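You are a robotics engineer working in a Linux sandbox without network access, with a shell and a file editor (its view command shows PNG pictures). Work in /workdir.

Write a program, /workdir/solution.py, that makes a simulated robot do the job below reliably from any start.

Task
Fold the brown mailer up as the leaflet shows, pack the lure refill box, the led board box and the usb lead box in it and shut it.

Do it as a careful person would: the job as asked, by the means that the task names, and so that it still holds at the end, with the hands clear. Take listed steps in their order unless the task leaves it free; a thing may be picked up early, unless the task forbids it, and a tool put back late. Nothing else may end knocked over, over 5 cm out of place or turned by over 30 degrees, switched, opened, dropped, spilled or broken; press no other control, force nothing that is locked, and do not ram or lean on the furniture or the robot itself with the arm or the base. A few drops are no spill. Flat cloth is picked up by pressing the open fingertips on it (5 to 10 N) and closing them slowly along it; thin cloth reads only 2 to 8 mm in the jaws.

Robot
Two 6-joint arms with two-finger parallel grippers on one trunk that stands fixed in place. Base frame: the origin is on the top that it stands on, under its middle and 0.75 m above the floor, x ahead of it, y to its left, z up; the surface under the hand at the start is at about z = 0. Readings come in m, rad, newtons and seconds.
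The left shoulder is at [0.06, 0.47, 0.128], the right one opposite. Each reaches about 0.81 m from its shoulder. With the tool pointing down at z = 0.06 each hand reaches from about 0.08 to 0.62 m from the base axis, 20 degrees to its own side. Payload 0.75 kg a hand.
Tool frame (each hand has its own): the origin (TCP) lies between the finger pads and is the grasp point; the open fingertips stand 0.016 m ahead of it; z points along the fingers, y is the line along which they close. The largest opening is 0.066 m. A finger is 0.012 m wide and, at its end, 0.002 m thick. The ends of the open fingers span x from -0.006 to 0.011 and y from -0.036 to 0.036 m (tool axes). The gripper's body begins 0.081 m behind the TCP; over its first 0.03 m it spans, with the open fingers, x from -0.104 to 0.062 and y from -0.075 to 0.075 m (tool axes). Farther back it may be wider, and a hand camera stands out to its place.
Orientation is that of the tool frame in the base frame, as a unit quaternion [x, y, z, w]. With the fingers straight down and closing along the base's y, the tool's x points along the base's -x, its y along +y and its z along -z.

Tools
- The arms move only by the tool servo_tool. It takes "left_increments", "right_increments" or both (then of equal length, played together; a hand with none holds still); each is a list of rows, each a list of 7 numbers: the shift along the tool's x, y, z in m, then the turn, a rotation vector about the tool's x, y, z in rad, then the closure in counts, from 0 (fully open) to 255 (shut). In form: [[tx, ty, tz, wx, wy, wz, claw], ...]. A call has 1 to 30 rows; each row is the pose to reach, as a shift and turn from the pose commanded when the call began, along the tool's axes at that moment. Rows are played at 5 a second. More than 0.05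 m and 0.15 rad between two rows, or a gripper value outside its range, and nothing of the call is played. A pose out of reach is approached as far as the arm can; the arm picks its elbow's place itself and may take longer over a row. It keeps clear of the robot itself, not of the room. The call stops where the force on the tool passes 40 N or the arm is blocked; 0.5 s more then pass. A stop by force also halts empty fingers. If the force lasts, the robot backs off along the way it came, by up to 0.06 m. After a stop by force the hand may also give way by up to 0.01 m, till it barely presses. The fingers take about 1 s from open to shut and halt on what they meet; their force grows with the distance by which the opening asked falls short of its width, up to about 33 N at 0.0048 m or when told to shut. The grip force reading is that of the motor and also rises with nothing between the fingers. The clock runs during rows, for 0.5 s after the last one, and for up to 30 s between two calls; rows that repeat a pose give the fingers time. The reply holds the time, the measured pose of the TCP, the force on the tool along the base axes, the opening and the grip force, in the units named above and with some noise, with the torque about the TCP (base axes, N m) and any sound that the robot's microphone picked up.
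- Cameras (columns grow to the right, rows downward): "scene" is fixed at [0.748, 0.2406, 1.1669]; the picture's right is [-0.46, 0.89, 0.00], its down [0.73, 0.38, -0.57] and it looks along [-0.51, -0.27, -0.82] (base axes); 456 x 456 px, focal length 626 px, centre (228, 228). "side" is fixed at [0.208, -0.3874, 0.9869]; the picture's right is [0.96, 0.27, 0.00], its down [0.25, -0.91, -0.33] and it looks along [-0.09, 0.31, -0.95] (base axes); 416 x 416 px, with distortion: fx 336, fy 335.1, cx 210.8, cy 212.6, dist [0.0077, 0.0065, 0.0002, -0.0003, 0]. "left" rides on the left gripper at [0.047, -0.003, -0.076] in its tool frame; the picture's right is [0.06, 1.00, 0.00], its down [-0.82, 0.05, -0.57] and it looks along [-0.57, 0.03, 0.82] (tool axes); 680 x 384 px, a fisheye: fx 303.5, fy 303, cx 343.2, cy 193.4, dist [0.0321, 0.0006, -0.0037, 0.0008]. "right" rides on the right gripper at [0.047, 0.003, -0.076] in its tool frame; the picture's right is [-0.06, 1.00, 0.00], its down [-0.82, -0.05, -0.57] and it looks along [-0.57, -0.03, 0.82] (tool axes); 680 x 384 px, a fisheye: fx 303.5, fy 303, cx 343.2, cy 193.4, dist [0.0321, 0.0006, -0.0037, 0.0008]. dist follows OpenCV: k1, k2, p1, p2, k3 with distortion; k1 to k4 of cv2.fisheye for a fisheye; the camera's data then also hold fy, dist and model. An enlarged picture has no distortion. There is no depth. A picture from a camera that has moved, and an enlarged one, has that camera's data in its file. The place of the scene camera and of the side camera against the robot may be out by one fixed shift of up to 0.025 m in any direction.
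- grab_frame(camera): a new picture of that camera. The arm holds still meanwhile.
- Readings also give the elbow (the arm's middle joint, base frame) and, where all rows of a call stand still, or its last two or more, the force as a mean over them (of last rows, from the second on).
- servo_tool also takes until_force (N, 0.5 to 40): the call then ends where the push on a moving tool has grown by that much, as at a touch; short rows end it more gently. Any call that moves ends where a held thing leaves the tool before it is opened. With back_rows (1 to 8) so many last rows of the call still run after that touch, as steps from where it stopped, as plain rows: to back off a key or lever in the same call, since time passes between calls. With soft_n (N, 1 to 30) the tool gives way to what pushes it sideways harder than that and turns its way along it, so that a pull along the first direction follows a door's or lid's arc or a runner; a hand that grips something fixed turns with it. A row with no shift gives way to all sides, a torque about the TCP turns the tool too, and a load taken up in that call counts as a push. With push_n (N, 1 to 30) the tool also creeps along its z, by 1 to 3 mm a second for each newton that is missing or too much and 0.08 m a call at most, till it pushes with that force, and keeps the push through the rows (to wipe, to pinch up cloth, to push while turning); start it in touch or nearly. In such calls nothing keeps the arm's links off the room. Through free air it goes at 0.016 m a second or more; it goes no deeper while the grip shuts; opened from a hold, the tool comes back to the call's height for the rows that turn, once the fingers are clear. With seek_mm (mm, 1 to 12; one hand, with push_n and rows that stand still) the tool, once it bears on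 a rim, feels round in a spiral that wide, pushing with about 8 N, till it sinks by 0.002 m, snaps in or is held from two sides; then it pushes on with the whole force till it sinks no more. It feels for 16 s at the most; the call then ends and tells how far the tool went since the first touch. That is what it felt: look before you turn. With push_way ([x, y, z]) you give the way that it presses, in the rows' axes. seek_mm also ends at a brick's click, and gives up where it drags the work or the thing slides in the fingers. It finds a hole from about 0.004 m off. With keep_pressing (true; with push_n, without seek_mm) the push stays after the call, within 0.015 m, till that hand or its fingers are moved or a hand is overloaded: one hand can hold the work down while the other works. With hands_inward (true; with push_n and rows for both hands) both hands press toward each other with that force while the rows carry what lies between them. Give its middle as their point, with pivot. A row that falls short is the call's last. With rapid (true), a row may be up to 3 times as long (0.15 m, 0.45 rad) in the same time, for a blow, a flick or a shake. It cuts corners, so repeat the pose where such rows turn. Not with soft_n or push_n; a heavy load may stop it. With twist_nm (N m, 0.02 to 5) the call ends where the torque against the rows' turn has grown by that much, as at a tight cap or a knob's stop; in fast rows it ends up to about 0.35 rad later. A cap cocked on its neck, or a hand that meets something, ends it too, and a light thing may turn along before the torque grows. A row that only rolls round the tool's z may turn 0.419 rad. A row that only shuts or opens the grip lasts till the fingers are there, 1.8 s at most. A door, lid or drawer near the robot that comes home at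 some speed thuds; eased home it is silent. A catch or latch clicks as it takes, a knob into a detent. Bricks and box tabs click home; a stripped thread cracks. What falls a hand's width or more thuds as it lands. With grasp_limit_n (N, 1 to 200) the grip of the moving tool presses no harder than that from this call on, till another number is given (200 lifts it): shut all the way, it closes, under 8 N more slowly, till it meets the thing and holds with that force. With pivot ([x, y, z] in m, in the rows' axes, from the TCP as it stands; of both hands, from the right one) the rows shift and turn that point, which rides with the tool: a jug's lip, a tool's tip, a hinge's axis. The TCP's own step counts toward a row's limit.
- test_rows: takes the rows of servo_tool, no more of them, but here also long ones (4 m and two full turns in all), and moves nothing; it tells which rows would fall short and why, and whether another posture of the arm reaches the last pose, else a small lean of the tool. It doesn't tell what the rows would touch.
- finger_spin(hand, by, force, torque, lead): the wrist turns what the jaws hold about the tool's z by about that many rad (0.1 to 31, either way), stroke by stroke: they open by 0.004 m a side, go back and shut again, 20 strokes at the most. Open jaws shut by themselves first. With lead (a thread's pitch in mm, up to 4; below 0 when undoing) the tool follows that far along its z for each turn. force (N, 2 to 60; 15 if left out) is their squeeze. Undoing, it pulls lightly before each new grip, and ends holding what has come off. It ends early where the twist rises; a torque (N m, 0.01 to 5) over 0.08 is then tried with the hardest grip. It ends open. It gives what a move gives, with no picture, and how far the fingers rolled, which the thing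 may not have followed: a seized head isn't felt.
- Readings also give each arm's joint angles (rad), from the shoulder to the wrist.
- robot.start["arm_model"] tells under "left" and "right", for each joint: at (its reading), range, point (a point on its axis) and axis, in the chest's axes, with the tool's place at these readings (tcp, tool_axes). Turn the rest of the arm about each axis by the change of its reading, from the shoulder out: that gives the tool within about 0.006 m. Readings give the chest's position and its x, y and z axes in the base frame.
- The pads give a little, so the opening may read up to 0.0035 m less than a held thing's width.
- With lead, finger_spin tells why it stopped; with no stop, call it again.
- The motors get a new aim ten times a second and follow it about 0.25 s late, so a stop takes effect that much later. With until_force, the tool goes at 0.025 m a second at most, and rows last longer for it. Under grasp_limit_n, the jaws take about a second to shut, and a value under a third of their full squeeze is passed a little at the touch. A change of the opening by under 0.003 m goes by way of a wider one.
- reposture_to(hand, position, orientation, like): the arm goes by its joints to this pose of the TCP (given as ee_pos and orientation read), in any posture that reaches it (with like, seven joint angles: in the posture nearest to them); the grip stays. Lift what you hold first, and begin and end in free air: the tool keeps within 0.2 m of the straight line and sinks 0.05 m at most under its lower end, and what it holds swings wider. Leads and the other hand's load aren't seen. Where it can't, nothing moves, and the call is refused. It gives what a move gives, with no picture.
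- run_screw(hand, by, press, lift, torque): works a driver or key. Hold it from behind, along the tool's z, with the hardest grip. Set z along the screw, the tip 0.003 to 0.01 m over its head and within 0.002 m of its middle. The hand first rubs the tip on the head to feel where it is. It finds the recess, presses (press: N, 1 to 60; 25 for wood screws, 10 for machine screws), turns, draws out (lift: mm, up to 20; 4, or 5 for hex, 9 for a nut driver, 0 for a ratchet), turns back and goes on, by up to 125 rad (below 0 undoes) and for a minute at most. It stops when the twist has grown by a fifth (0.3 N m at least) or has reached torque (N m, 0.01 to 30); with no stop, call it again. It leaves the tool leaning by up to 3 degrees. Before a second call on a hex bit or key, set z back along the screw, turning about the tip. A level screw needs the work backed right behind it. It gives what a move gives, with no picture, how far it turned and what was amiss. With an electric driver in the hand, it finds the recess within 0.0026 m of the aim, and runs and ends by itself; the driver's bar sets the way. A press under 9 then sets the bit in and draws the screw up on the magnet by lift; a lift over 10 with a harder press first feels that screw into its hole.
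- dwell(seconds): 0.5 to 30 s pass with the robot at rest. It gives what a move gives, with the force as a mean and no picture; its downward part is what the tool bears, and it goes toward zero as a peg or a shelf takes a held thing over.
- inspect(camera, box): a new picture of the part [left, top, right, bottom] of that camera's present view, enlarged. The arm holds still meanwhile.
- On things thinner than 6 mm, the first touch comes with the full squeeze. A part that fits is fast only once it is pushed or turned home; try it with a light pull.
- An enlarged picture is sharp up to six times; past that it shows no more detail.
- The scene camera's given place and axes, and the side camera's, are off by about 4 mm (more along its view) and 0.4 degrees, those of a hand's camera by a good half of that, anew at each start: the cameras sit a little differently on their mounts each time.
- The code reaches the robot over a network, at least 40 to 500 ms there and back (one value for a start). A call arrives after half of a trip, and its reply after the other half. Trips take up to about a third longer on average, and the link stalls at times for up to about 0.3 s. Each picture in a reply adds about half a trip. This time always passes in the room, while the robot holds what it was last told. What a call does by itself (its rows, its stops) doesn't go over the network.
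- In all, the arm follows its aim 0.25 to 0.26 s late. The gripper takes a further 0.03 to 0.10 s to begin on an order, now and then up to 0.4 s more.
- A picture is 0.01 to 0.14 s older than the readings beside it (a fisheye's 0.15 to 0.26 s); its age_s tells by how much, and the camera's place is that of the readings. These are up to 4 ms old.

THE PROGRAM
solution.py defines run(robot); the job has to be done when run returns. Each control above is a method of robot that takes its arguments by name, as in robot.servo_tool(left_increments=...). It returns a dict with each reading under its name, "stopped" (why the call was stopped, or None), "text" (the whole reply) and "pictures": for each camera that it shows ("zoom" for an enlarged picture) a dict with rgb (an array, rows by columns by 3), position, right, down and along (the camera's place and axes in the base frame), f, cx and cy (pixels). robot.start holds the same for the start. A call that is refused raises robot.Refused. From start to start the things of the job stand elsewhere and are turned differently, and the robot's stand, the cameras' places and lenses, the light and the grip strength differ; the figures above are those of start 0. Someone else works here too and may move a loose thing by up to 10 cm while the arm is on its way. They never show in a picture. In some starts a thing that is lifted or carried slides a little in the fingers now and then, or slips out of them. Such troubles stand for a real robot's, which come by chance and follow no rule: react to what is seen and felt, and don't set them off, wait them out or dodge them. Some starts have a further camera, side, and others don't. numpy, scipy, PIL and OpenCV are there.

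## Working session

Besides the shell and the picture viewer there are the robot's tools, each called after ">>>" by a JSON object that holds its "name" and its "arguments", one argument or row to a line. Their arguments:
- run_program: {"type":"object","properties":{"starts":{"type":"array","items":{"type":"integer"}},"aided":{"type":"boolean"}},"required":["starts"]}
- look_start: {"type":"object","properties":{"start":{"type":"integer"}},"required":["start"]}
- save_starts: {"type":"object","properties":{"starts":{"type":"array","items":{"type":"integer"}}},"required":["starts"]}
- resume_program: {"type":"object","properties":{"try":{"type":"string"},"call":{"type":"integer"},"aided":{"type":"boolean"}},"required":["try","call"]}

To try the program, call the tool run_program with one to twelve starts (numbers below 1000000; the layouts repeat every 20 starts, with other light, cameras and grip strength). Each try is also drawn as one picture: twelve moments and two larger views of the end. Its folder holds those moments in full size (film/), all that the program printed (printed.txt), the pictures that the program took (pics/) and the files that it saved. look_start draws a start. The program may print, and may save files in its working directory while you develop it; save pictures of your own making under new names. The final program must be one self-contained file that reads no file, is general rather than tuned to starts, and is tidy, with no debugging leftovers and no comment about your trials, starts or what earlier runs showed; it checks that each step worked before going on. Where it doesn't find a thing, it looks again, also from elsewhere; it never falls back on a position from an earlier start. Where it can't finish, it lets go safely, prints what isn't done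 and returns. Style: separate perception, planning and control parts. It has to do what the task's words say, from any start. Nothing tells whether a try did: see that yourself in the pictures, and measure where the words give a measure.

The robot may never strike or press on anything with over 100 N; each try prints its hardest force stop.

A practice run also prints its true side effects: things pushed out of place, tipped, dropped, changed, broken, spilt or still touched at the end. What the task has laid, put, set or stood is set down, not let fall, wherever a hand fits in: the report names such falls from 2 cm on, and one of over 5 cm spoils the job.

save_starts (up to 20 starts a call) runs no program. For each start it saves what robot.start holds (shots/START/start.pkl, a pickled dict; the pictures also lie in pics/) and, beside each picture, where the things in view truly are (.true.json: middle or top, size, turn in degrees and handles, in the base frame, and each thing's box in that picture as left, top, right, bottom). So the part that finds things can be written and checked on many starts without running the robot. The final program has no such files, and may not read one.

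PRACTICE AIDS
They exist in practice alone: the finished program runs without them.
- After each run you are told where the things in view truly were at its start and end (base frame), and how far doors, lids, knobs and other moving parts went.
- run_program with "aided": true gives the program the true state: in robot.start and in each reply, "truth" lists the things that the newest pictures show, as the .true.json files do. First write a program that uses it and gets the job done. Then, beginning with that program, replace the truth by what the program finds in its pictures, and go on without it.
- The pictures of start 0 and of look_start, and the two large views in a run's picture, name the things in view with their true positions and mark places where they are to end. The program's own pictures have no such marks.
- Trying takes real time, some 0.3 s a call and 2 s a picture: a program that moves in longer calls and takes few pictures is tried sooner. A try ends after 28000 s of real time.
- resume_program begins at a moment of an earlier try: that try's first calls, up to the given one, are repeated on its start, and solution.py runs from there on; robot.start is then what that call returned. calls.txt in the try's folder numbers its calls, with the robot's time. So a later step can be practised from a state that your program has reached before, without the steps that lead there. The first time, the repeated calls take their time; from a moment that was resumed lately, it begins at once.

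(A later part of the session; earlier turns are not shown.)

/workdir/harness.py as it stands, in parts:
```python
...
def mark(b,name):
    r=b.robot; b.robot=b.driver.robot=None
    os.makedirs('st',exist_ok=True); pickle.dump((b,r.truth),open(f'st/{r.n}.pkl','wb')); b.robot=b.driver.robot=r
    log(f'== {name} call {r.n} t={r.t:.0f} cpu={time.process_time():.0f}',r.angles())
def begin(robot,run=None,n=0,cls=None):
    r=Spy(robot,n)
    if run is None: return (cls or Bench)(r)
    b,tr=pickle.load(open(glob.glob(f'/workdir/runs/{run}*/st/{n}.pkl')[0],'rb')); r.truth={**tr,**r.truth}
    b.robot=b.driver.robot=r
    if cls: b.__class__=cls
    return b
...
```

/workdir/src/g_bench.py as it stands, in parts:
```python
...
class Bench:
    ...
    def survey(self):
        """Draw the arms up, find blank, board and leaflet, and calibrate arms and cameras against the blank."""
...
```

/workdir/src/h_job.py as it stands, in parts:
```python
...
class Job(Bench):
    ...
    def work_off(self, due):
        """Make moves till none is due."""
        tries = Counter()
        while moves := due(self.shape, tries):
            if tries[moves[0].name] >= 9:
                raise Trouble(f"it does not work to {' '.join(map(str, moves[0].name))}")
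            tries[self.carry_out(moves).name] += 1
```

```bash
cd /workdir; cat exp.py harness.py mock.py dev.py o; cat t5.py t7.py ed.py
```

```text
from harness import *
def notes(c): w=c.strokes.ways; return c.side[0].upper()+':'+','.join(f'{n[:3]}={w[n][c.index]:g}' for n in w.dtype.names)
def _gs(v):
    d=dict(v.__dict__); d['rgb']=d['rgb'].astype(np.uint8)
    for k in('light','brown','green'): d.pop(k,None)
    return d
def _ss(v,d):
    v.__dict__.update(d); v.rgb=v.rgb.astype(np.float32); s=cv2.GaussianBlur(v.rgb,(0,0),0.8)+8
    v.light=np.log(s.mean(2)); v.brown=np.log(s[...,0]/s[...,2]); v.green=np.log(s[...,1]/np.sqrt(s[...,0]*s[...,2]))
View.__getstate__=_gs; View.__setstate__=_ss
def _gr(r): d=dict(r.__dict__); d.pop('fields',None); return d
Room.__getstate__=_gr
_measure=dev.measure; LAST={}
def spy_measure(V,m,s0):
    s=_measure(V,m,s0); LAST.update(V=V,m=m,s0=s0,s=s); return s
dev.measure=spy_measure
def believed(m): return ' '.join(f'{short(tname(c))}={np.degrees(a):.0f}' for c,a in m.folds.items() if a)
class Dev(Job):
    loud={'fold','finish'}; snaps=False
    def report(b,tag,m0,creases=()):
        tr=b.robot.truth; n=b.robot.n; s=LAST['s']
        pickle.dump((LAST['V'],LAST['m'],LAST['s0'],s.mailer,dict(tr)),open(f'o{n}.pkl','wb'))
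        bad=[f"{short(tname(c))}={np.degrees(s.mailer.folds[c]):.0f}/{tr[tname(c)]['now']:.0f}" for c in CREASES if tr.get(tname(c),{}).get('n',0)>n-len(LAST['V']) and abs(np.degrees(s.mailer.folds[c])-tr[tname(c)]['now'])>4]
        log(f'  [{n}] {tag} sh{s.share:.2f} mv',xyt(inverse(m0.place)@s.mailer.place),*(['BAD',*bad] if bad else []),*[f'{short(tname(c))}~{d:.0f}' for c,d in s.doubts.items() if d>12 or c in creases])
    def observe(b,*names):
        m=b.mailer
        try: Job.observe(b,*names)
        finally: b.report('seen',m,names)
    def glance(b,src,*names):
        m=b.mailer; s=Job.glance(b,src,*names); b.report('glance'+'' if s else 'NO',m,names); return s
    def prepare(b,moves):
        t=time.process_time(); mv,p=Job.prepare(b,moves)
        log(' plan',mv.name,round(p.cost,2),*[notes(c) for c in p[1:] if c],f'{time.process_time()-t:.0f}s'); return mv,p
    def slide(b,grip,places):
        log(' slide',notes(grip),xyt(places[0]),'->',xyt(places[-1]),len(places)); Job.slide(b,grip,places)
    def travel(b,goals,*a):
        r=Job.travel(b,goals,*a)
        if not r: log('  no travel',list(goals),a)
        return r
    def play(b,c,*legs,**o):
        n=b.robot.n; r=Job.play(b,c,*legs,**o)
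        if b.robot.n==n: return r
        if not r or set(legs)&b.loud: show(b,c.side,'+'.join(legs)+('' if r else ' STOPPED'))
        if {'fold','finish'}&set(legs) and b.snaps: b.snap()
        return r
    def snap(b,cam='scene'):
        v=b.shoot(cam,apply(b.mailer.place,[(x,y,z) for x in(-150,150) for y in(-80,80) for z in (0,120)])); cv2.imwrite(f'f{b.robot.n}.png',v.rgb[:,:,::-1].astype(np.uint8)); log('    snap',b.robot.n,b.robot.angles())
    def carry_out(b,moves):
        mv=Job.carry_out(b,moves); mark(b,believed(b.mailer)); return mv
    def search(b,views,finder,what):
        def f(V):
            t=time.process_time(); r=finder(V); log('  find',what,len(V),round(r.score,2),xyt(r.place),f'{time.process_time()-t:.0f}s'); return r
        return Job.search(b,views,f,what)
    def calibrate(b):
        r=Job.calibrate(b); log('  calibrated',r,xyt(b.mailer.place),[b.calibration.count(s) for s in b.calibration.errors]); return r
def resume(robot,run,n): return begin(robot,run,n,Dev)
def guarded(f):
    def run(robot):
        try: f(robot)
        except Exception: log(traceback.format_exc()[-1200:])
    return run
"""dev harness: from harness import *; b=begin(robot[,run,n]); mark(b,name)"""
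import os
os.environ.setdefault('OMP_NUM_THREADS','1')
from dev import *
import dev,builtins,time,traceback
def log(*a):
    with open('out.txt','a') as f: builtins.print(*a,file=f)
dev.print=log
def short(n): return ''.join(w[0] for w in n.split()).upper()
def self_heard(r): return {k:v for k,v in r.items() if 'sound' in k or 'hear' in k or 'micro' in k}
class Spy:
    def __init__(s,robot,n=0):
        s.robot=robot; s.start=robot.start; s.Refused=robot.Refused; s.n=n; s.truth={}; s.see(robot.start); s.t=robot.start.get('time',0); s.verbose=True
    def see(s,r):
        for t in s.truth.values(): t['old']=True
        for t in r.get('truth',[]): s.truth[t['name'].replace('brown mailer ','')]=dict(t,n=s.n)
    def __getattr__(s,name):
        def f(**k):
            s.n+=1; r=getattr(s.robot,name)(**k); s.see(r); s.t=r.get('time',s.t)
            if name in('servo_tool','dwell'):
                ex=[l for l in r['text'].split('\n') if not l.startswith(('time','left_','right_','chest','left joints','right joints','stops so far'))]
                if self_heard(r): log('   HEARD',s.n,self_heard(r))
                if ex: log('   TEXT',s.n,[e[:170] for e in ex])
            return r
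        return f
    def angles(s):
        if 'brown mailer' not in s.truth: return ''
        m=s.truth['brown mailer']
        return '| '+' '.join(f"{short(n)}={t['now']:.0f}{'?' if t.get('n',0)<s.n-3 else ''}" for n,t in sorted(s.truth.items()) if 'now' in t and abs(t['now'])>1.5)+f" | {[round(1000*c) for c in m['centre']]} {m['yaw']:.0f} t{m['tilt']}"
def mark(b,name):
    r=b.robot; b.robot=b.driver.robot=None
    os.makedirs('st',exist_ok=True); pickle.dump((b,r.truth),open(f'st/{r.n}.pkl','wb')); b.robot=b.driver.robot=r
    log(f'== {name} call {r.n} t={r.t:.0f} cpu={time.process_time():.0f}',r.angles())
def begin(robot,run=None,n=0,cls=None):
    r=Spy(robot,n)
    if run is None: return (cls or Bench)(r)
    b,tr=pickle.load(open(glob.glob(f'/workdir/runs/{run}*/st/{n}.pkl')[0],'rb')); r.truth={**tr,**r.truth}
    b.robot=b.driver.robot=r
    if cls: b.__class__=cls
    return b
def keep(b,v,name,m=None,k=1):
    cv2.imwrite(name+'.png',overlay(v,m,k) if m else v.rgb[:,:,::-1].astype(np.uint8)); pickle.dump((v,b.mailer,dict(b.robot.truth)),open(name+'.pkl','wb'))
def snap(b,name,cam='scene',at=(0,20,40),r=190):
    v=b.shoot(cam,apply(b.mailer.place,at),r); keep(b,v,name); return v
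def show(b,side,tag='',finger=0):
    a=b.arms[side]; M=b.mailer.place; T=a.tool
    log(f'[{b.robot.n}] {tag} {side[0]} tip',apply(inverse(M)@T,(0,finger*a.opening/2,TIP)).round(1),'err',(M[:3,:3].T@(T[:3,3]-a.chain.tool(a.wanted)[:3,3])).round(1),'F',(M[:3,:3].T@a.force).round(0),'op',round(a.opening,1))
def plan(b,strokes,holds=None):
    t=time.process_time(); strokes=list(strokes); holds=list(holds) if holds else None
    r=choose(strokes,holds,b.chains,b.room,b.mailer.place)
    if r is None: log('NO PLAN',[len(reachable(strokes,c,b.mailer.place)) for c in b.chains.values()],sum(bool(s.sound) for s in strokes)); raise Trouble('no plan')
    for c in r:
        if c: log('  plan',c.side,round(c.cost,2),c.stroke.notes,round(time.process_time()-t,1))
    return r
def stepwise(b,c,cuts,tag='',finger=0,stride=10.):
    keys=c.stroke.placed(b.mailer.place); b.travel(c.side,c.joints[0],keys[0].opening); i=1
    for j in list(cuts)+[len(keys)]:
        ok=b.driver.follow(c.side,keys[i:j],stride); show(b,c.side,f'{tag}{j-1}',finger); i=j
        if not ok: return False
    return True
LONG={'front':'front wall','back':'back wall','lid':'lid','tuck':'tuck flap','front ear':'front ear','back ear':'back ear','wing':'lid wing','outer':'outer wall','top':'wall top','inner':'inner wall'}
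def tname(n): return LONG[n] if isinstance(n,str) else ('left ','right ')[n[1]>0]+LONG[n[0]]
def true_folds(b):
    for c in b.fixed: b.robot.grab_frame(camera=c)
    b.mailer=b.mailer.folded({n:rad(b.robot.truth[tname(n)]['now']) for n in CREASES if tname(n) in b.robot.truth}); log('  truth',b.robot.angles())
"""offline: plan the whole job on ideal kinematics.  python3 mock.py 0 1 2"""
from exp import *
import exp,harness,sys
exp.log=harness.log=dev.print=log=builtins.print
ROOMS={**pickle.load(open('my/rooms0.pkl','rb')),**pickle.load(open('my/rooms1.pkl','rb'))}
class FakeDriver(Driver):
    def __init__(s,robot):
        Driver.__init__(s,robot); s.t=0
    def play(s,side,rows,free=False,**o):
        a=s.arms[side]; c=a.commands(rows); s.t+=.2*len(c)+.8; a.command=c[-1][1]
        if joint_room(np.array([r.q for r in rows])).min()<-.15: log('   OUT OF RANGE',side)
        a.aim=a.read_q=rows[-1].q; a.grip,a.push,a.squeeze=rows[-1][1:]; a.opening=a.grip; return True
class R:
    n=0
    def __init__(s,k): s.start=pickle.load(open(f'shots/{k}/start.pkl','rb'))
    def dwell(s,seconds): pass
class Mock(Job):
    def __init__(b,k):
        Job.__init__(b,R(k)); b.driver=FakeDriver(b.robot); b.arms=b.driver.arms; T=truth_of(k); b.T=T
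        b.mailer=b.seen=Mailer(tpose(T['brown mailer'])); b.room=Room(b.mailer.place,tpose(T['spares board']) if 'spares board' in T else ROOMS[k][0],ROOMS[k][1],b.first_hands); b.slid=0; b.costs=[]
        for s in SHOULDERS: b.driver.swing(s,[b.parked(s)],OPEN)
    def glance(b,*a): b.seen=b.mailer; b.driver.t+=1; return True
    def observe(b,*a): b.park(*SHOULDERS); b.seen=b.mailer
    def prepare(b,moves):
        t=time.process_time(); mv,p=Job.prepare(b,moves); b.costs.append(round(p.cost,1))
        if V: log(' plan',mv.name,round(p.cost,2),*[notes(c) for c in p[1:] if c],f'{time.process_time()-t:.0f}s t={b.driver.t:.0f}')
        return mv,p
    def slide(b,grip,places):
        b.slid+=1
        if V: log(' slide',notes(grip),xyt(places[0]),'->',xyt(places[-1]),len(places))
        Job.slide(b,grip,places)
    def travel(b,goals,*a):
        t=time.process_time(); r=Job.travel(b,goals,*a)
        if not r and V: log('  no travel',list(goals),a,round(time.process_time()-t))
        return r
V=os.environ.get('V')
def save(b,f):
    r=b.robot; b.robot=b.driver.robot=None; fs=b.firsts; b.firsts=None; pickle.dump(b.__dict__,open(f,'wb')); b.robot=b.driver.robot=r; b.firsts=fs
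def load(k,tag):
    b=Mock(k); r,fs=b.robot,b.firsts; b.__dict__.update(pickle.load(open(f'my/m{k}{tag}.pkl','rb'))); b.robot=b.driver.robot=r; b.firsts=fs; return b
if __name__=='__main__':
  import mock
  for k in map(int,sys.argv[1:]):
    b=mock.Mock(k); t=time.process_time(); r='ok'
    try: b.work_off(wall_moves)
    except Trouble as e: r='TROUBLE '+str(e)+' | '+believed(b.mailer)
    save(b,f'my/m{k}.pkl')
    log(k,r,xyt(b.mailer.place),'slides',b.slid,f'sim {b.driver.t:.0f} cpu {time.process_time()-t:.0f}',*b.costs,flush=True)
import glob,os,pickle,json,sys
for _f in sorted(glob.glob('/workdir/src/*.py')): exec(compile(open(_f).read(),_f,'exec'))
np.set_printoptions(precision=2,suppress=True,linewidth=200)
def sheet(ims,out='/workdir/my/g.png',n=2,H=None):
    H=H or max(i.shape[0] for i in ims)
    ims=[cv2.resize(i,(int(i.shape[1]*H/i.shape[0]),H),interpolation=cv2.INTER_AREA) if i.shape[0]!=H else i for i in ims]
    rows=[np.hstack(ims[i:i+n]) for i in range(0,len(ims),n)]; W=max(r.shape[1] for r in rows)
    cv2.imwrite(out,np.vstack([np.pad(r,((0,0),(0,W-r.shape[1]),(0,0))) for r in rows]))
def overlay(v,m,k=1,text=''):
    im=cv2.resize(v.rgb[:,:,::-1].astype(np.uint8),None,fx=k,fy=k,interpolation=cv2.INTER_CUBIC)
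    us=cv2.resize(v.usable,None,fx=k,fy=k,interpolation=cv2.INTER_NEAREST)==0; im[us,0]=np.minimum(im[us,0],195)+60
    for u in outline_in(v,m.frames())[2]: cv2.circle(im,tuple((((u+.5)*k-.5)*8).astype(int)),9,(0,0,255),-1,cv2.LINE_AA,3)
    cv2.putText(im,text,(4,16),0,0.5,(0,255,255),1)
    return im
def truth_of(s):
    D={}
    for c in('scene','side','left','right'):
        T=json.load(open(f'/workdir/shots/{s}/pics/000_{c}.true.json'))
        for t in (T if isinstance(T,list) else T['things']): D[t['name']]=t
    return D
def tpose(t): return planar(1000*t['centre'][0],1000*t['centre'][1],rad(t['yaw']))
def xyt(T): return vec(T[0,3],T[1,3],np.degrees(heading(T))).round(1)
def wire(im,v,T,pts,col,k=1):
    P=apply(T,pts); P=np.concatenate([np.linspace(a,b,8) for a,b in zip(P,np.roll(P,-1,0))])
    cv2.polylines(im,[(((v.project(P)+.5)*k-.5)*8).clip(-2e4,2e4).astype(np.int32)],True,col,1,cv2.LINE_AA,3)
#!/bin/bash
d=$(ls -d /workdir/runs/* | sort | tail -1); echo $d; cut -c1-${W:-260} $d/out.txt; tail -8 $d/printed.txt | cut -c1-200
if [ $# -gt 0 ]; then python3 - "$@" <<F
import sys; sys.path.insert(0,'/workdir')
from lib import *
import glob
fs=[]
for a in sys.argv[3:]: fs+=sorted(glob.glob('$d/'+a+'.png'),key=os.path.getmtime)
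sheet(fs,'/workdir/my/g.png',int(sys.argv[1]),int(sys.argv[2]))
F
fi
from mock import *
def why(st,n=6):
  C=Counter()
  for i in range(0,len(st.ways),1+len(st.ways)//150):
    for k,(T,ph) in enumerate(zip(st.tools[i],st.phases)):
        pts,pan=ph.shape.cloud; g=hand_distances(T,ph.opening,pts)
        if ph.touching: g[:4,st.touches[pan]]=np.inf
        lo=hand_lows(T[None],ph.opening)[0]
        if lo[4:].min()<8 or lo.min()<-2.5: C[f'{k}{ph.leg} table']+=1
        for x in {f"{k}{ph.leg} {'ffffPPcm'[j]} {NAMES[pan[g[j].argmin()]]}" for j in range(8) if g[j].min()<st.MARGINS[j]}: C[x]+=1
  print('  why',C.most_common(n))
def sounds(st,n=12):
  I=[i for i in np.argsort(st.costs) if st.sound(i)]; print('  sound',len(I),'of',len(st.ways),st.ways.dtype.names,[tuple(float(v) for v in st.ways[i]) for i in I[:n]])
def diag(b,st):
  P=b.mailer.place; print('  room',st.room_left(b.room,P[None]),end='')
  for side,c in b.chains.items():
    W=[w for w in st.playable(st.strokes,c,P) if st.strokes.sound(w.index)]; Wf=[w for w in W if b.room.arm_gap(c,w.joints,w.strokes.openings,True).min()>10]
    print('  ',side,'work',len(W),len(Wf),[(float(round(w.cost,2)),notes(w)) for w in Wf[:1]],end=' ')
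    if st.holds is not None:
      o=b.chains[OTHER[side]]; H=[h for h in st.playable(st.holds,o,P) if st.hold_clears(h.index)]; print('holds',len(H),end=' ')
      if Wf and H:
        body=Body(c,Wf[0].joints[:st.held],st.strokes.openings[:st.held]); g=[body.gaps(Body(o,h.joints[-1:],st.holds.openings[-1:])) for h in H]; i=np.argmax([x.min() for x in g]); print('best',notes(H[i]),g[i].round(0),end='')
  print()
def topview(b,size=420):
    im=np.full((size,size,3),255,np.uint8); k=size/1300
    def px(p): p=np.atleast_2d(p); return np.column_stack([(650-p[:,1])*k,(850-p[:,0])*k]).astype(np.int32)
    cv2.polylines(im,[px(b.room.table.outline)],True,(200,200,200),1)
    for n,T in b.mailer.frames().items(): cv2.polylines(im,[px(apply(T,np.column_stack([PANELS[n].outline,0*PANELS[n].outline[:,0]])))],True,(0,0,255) if n=='front' else (30,90,150),1)
    c=vec((-1,-1,0),(-1,1,0),(1,1,0),(1,-1,0))/2
    cv2.polylines(im,[px(apply(b.room.board,c*BOARD_SIZE)),px(apply(b.room.leaflet,c*LEAFLET_SIZE))],True,(0,120,0),1)
    for p,r in((SHOULDERS['left'],PLATE_RADIUS),(SHOULDERS['right'],PLATE_RADIUS),(SHOULDERS['left'],BASE_RADIUS),(SHOULDERS['right'],BASE_RADIUS),(0*X,FOOT_RADIUS)): cv2.circle(im,tuple(px(p)[0].tolist()),int(r*k),(0,0,0),1)
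    return im
from exp import *
import sys
def marks(v,m,k=1):
    im=cv2.resize(v.rgb[:,:,::-1].astype(np.uint8),None,fx=k,fy=k,interpolation=cv2.INTER_CUBIC)
    us=cv2.resize(v.usable,None,fx=k,fy=k,interpolation=cv2.INTER_NEAREST)==0; im[us,0]=np.minimum(im[us,0],195)+60
    o=outline_in(v,m.frames())
    if len(o.panel):
      off,h=find_steps(v,o,2.5)
      for u,a,b,w in zip(o.pixels,off,h,o.weight): cv2.circle(im,tuple((((u+.5)*k-.5)*8).astype(int)),int(6+9*w),(0,200,0) if b>.06 and abs(a)<1.5 else (0,0,255),-1,cv2.LINE_AA,3)
    return im
if __name__=='__main__':
  ims=[]
  for f in sys.argv[3:]:
    V,m,s0,res,tr=pickle.load(open(glob.glob('runs/'+f+'.pkl')[0],'rb')); s=measure(V,m,s0); ims+=[marks(v,s.mailer) for v in V]
    builtins.print(f,round(s.share,2),xyt(inverse(m.place)@s.mailer.place),[f"{short(tname(c))}={np.degrees(s.mailer.folds[c]):.0f}/{tr[tname(c)]['now']:.0f}{'?'*bool(tr[tname(c)].get('old'))}~{s.doubts[c]:.0f}" for c in CREASES if tname(c) in tr and (abs(np.degrees(s.mailer.folds[c])-tr[tname(c)]['now'])>3 or s.doubts[c]>9)])
  sheet(ims,n=int(sys.argv[1]),H=int(sys.argv[2]))
def sub(p,a,b,n=1):
    s=open(p).read(); assert a in s,(p,a); open(p,'w').write(s.replace(a,b) if n==0 else s.replace(a,b,n))
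def between(p,a,b,new):
    s=open(p).read(); i=s.index(a); j=s.index(b,i) if b else len(s); open(p,'w').write(s[:i]+new+s[j:])
```

```bash
cd /workdir; cat > solution.py <<'E'
import sys; sys.path.insert(0,'/workdir')
from exp import *
@guarded
def run(robot):
    b=begin(robot,cls=Dev); b.snaps=True; b.survey(); mark(b,'cal'); b.work_off(wall_moves)
E
python3 -c "import solution"
```

```text
(no output)
```

>>> {"name": "run_program", "arguments": {
  "starts": [8,4],
  "aided": true
}}

```text
start 8: the program ran to its end; ended at 1035 s after 496 calls; force stops 10, the hardest at 51 N; side effects: none; picture: runs/031_start8/film.png
truly, at the start (base frame, m): brown mailer middle [0.206, -0.016, 0.002], turned -109.0 degrees; lure refill box middle [0.133, -0.321, 0.02], turned -94.0 degrees; brown mailer inside top [0.21, -0.018, 0.003], turned -109.0 degrees; led board box middle [0.221, -0.322, 0.02], turned -91.0 degrees; usb lead box middle [0.309, -0.322, 0.021], turned -87.0 degrees; spares board middle [0.221, -0.322, 0.006], turned -91.0 degrees; brown mailer right lid wing middle [0.338, -0.172, 0.002], turned to 0.0 degrees (shut 90.0, open 0.0); brown mailer right back ear middle [0.251, -0.153, 0.002], turned to 0.0 degrees (shut 90.0, open 0.0); brown mailer right inner wall middle [0.143, -0.2, 0.002], turned to 0.0 degrees (shut 90.0, open 0.0); brown mailer left inner wall middle [0.269, 0.167, 0.002], turned to 0.0 degrees (shut 90.0, open 0.0); brown mailer right wall top middle [0.154, -0.168, 0.002], turned to 0.0 degrees (shut 90.0, open 0.0); brown mailer right outer wall middle [0.166, -0.135, 0.002], turned to -0.0 degrees (shut 90.0, open 0.0); brown mailer left wall top middle [0.258, 0.135, 0.002], turned to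 0.0 degrees (shut 90.0, open 0.0); brown mailer lid middle [0.371, -0.073, 0.002], turned to -0.0 degrees (shut 90.0, open 0.0); brown mailer tuck flap middle [0.449, -0.099, 0.002], turned to -0.0 degrees (shut 90.0, open 0.0); brown mailer back wall middle [0.29, -0.045, 0.002], turned to -0.0 degrees (shut 90.0, open 0.0)
truly, at the end (base frame, m): brown mailer middle [0.22, 0.083, 0.002], turned -113.0 degrees; lure refill box middle [0.133, -0.321, 0.02], turned -94.0 degrees; brown mailer inside top [0.224, 0.081, 0.003], turned -113.0 degrees; led board box middle [0.221, -0.322, 0.02], turned -91.0 degrees; usb lead box middle [0.309, -0.322, 0.021], turned -87.0 degrees; brown mailer left inner wall middle [0.266, 0.191, 0.082], turned to 64.5 degrees (shut 90.0, open 0.0); brown mailer right front ear middle [0.141, 0.007, 0.037], turned to 63.4 degrees (shut 90.0, open 0.0); brown mailer right back ear middle [0.227, -0.029, 0.039], turned to 65.9 degrees (shut 90.0, open 0.0); brown mailer front wall middle [0.16, 0.108, 0.032], turned to 74.6 degrees (shut 90.0, open 0.0); brown mailer left wall top middle [0.273, 0.207, 0.054], turned to 10.5 degrees (shut 90.0, open 0.0); brown mailer right outer wall middle [0.171, -0.032, 0.002], turned to 0.0 degrees (shut 90.0, open 0.0); brown mailer back wall middle [0.285, 0.055, 0.03], turned to 62.5 degrees (shut 90.0, open 0.0); brown mailer left lid wing middle [0.364, 0.136, 0.106], turned to -1.2 degrees (shut 90.0, open 0.0); brown mailer left back ear middle [0.305, 0.155, 0.039], turned to 66.9 degrees (shut 90.0, open 0.0); brown mailer left front ear middle [0.22, 0.186, 0.037], turned to 78.5 degrees (shut 90.0, open 0.0); brown mailer left outer wall middle [0.264, 0.187, 0.026], turned to 51.1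 degrees (shut 90.0, open 0.0)
truly, parts that move: brown mailer right lid wing turns from 90 (shut) to 0 (open) degrees: 0 at the start, 0 to 57.5 on the way, 29.5 at the end; brown mailer right back ear turns from 90 (shut) to 0 (open) degrees: 0 at the start, -12.4 to 124.9 on the way, 65.9 at the end; brown mailer right inner wall turns from 90 (shut) to 0 (open) degrees: 0 at the start, -0.1 to 49.4 on the way, 21.8 at the end; brown mailer left inner wall turns from 90 (shut) to 0 (open) degrees: 0 at the start, -0.1 to 115.4 on the way, 64.5 at the end; brown mailer right wall top turns from 90 (shut) to 0 (open) degrees: 0 at the start, -0.8 to 3.5 on the way, 0.6 at the end; brown mailer right outer wall turns from 90 (shut) to 0 (open) degrees: -0 at the start, -2.6 to 0.7 on the way, 0 at the end; brown mailer left wall top turns from 90 (shut) to 0 (open) degrees: 0 at the start, -0.4 to 23.5 on the way, 10.5 at the end; brown mailer lid turns from 90 (shut) to 0 (open) degrees: -0 at the start, -0.1 to 11 on the way, 0.2 at the end

start 4: the program ran to its end; ended at 279 s after 136 calls; force stops 0; side effects: none; picture: runs/031_start4/film.png
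truly, at the start (base frame, m): brown mailer middle [0.269, -0.15, 0.002], turned 112.0 degrees; lure refill box middle [0.355, 0.206, 0.02], turned 37.0 degrees; brown mailer inside top [0.265, -0.152, 0.003], turned 112.0 degrees; led board box middle [0.298, 0.272, 0.02], turned 40.0 degrees; usb lead box middle [0.241, 0.339, 0.021], turned 44.0 degrees; brown mailer front wall middle [0.35, -0.117, 0.002], turned to 0.0 degrees (shut 90.0, open 0.0); brown mailer right front ear middle [0.305, -0.011, 0.002], turned to -0.0 degrees (shut 90.0, open 0.0); brown mailer right outer wall middle [0.221, -0.035, 0.002], turned to -0.0 degrees (shut 90.0, open 0.0); brown mailer right wall top middle [0.208, -0.002, 0.002], turned to 0.0 degrees (shut 90.0, open 0.0); brown mailer left front ear middle [0.392, -0.224, 0.002], turned to -0.0 degrees (shut 90.0, open 0.0); brown mailer right inner wall middle [0.195, 0.029, 0.002], turned to 0.0 degrees (shut 90.0, open 0.0); brown mailer right back ear middle [0.145, -0.077, 0.002], turned to 0.0 degrees (shut 90.0, open 0.0); brown mailer back wall middle [0.187, -0.184, 0.002], turned to -0.0 degrees (shut 90.0, open 0.0); brown mailer left outer wall middle [0.316, -0.266, 0.002], turned to -0.0 degrees (shut 90.0, open 0.0); brown mailer left wall top middle [0.329, -0.298, 0.002], turned to 0.0 degrees (shut 90.0, open 0.0); spares board middle [0.298, 0.272, 0.006], turned 40.0 degrees
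truly, at the end (base frame, m): brown mailer middle [0.187, -0.205, 0.002], turned 102.0 degrees; lure refill box middle [0.355, 0.206, 0.02], turned 37.0 degrees; brown mailer inside top [0.183, -0.206, 0.003], turned 102.0 degrees; led board box middle [0.298, 0.272, 0.02], turned 40.0 degrees; usb lead box middle [0.241, 0.339, 0.021], turned 44.0 degrees; brown mailer right front ear middle [0.249, -0.075, 0.002], turned to 0.6 degrees (shut 90.0, open 0.0); brown mailer front wall middle [0.273, -0.187, 0.002], turned to 0.1 degrees (shut 90.0, open 0.0); brown mailer right outer wall middle [0.162, -0.082, 0.002], turned to 0.2 degrees (shut 90.0, open 0.0); brown mailer right wall top middle [0.155, -0.048, 0.002], turned to -0.1 degrees (shut 90.0, open 0.0); brown mailer right inner wall middle [0.148, -0.015, 0.002], turned to -0.1 degrees (shut 90.0, open 0.0); brown mailer right back ear middle [0.079, -0.11, 0.002], turned to 0.4 degrees (shut 90.0, open 0.0); brown mailer back wall middle [0.1, -0.222, 0.002], turned to -0.1 degrees (shut 90.0, open 0.0); brown mailer left front ear middle [0.295, -0.3, 0.002], turned to 0.6 degrees (shut 90.0, open 0.0); brown mailer left outer wall middle [0.212, -0.327, 0.002], turned to 0.2 degrees (shut 90.0, open 0.0); brown mailer left back ear middle [0.125, -0.335, 0.002], turned to 0.3 degrees (shut 90.0, open 0.0); brown mailer right lid wing middle [-0.006, -0.137, 0.002], turned to 0.3 degrees (shut 90.0, open 0.0)
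truly, parts that move: brown mailer front wall turns from 90 (shut) to 0 (open) degrees: 0 at the start, 0 to 0.2 on the way, 0.1 at the end; brown mailer right front ear turns from 90 (shut) to 0 (open) degrees: -0 at the start, -0 to 0.6 on the way, 0.6 at the end; brown mailer right outer wall turns from 90 (shut) to 0 (open) degrees: -0 at the start, -0 to 0.4 on the way, 0.2 at the end; brown mailer right wall top turns from 90 (shut) to 0 (open) degrees: 0 at the start, -0.1 to 0 on the way, -0.1 at the end; brown mailer left front ear turns from 90 (shut) to 0 (open) degrees: -0 at the start, -0 to 0.6 on the way, 0.6 at the end; brown mailer right inner wall turns from 90 (shut) to 0 (open) degrees: 0 at the start, -0.1 to 0 on the way, -0.1 at the end; brown mailer right back ear turns from 90 (shut) to 0 (open) degrees: 0 at the start, 0 to 0.4 on the way, 0.4 at the end; brown mailer back wall turns from 90 (shut) to 0 (open) degrees: -0 at the start, -0.1 to -0 on the way, -0.1 at the end
```

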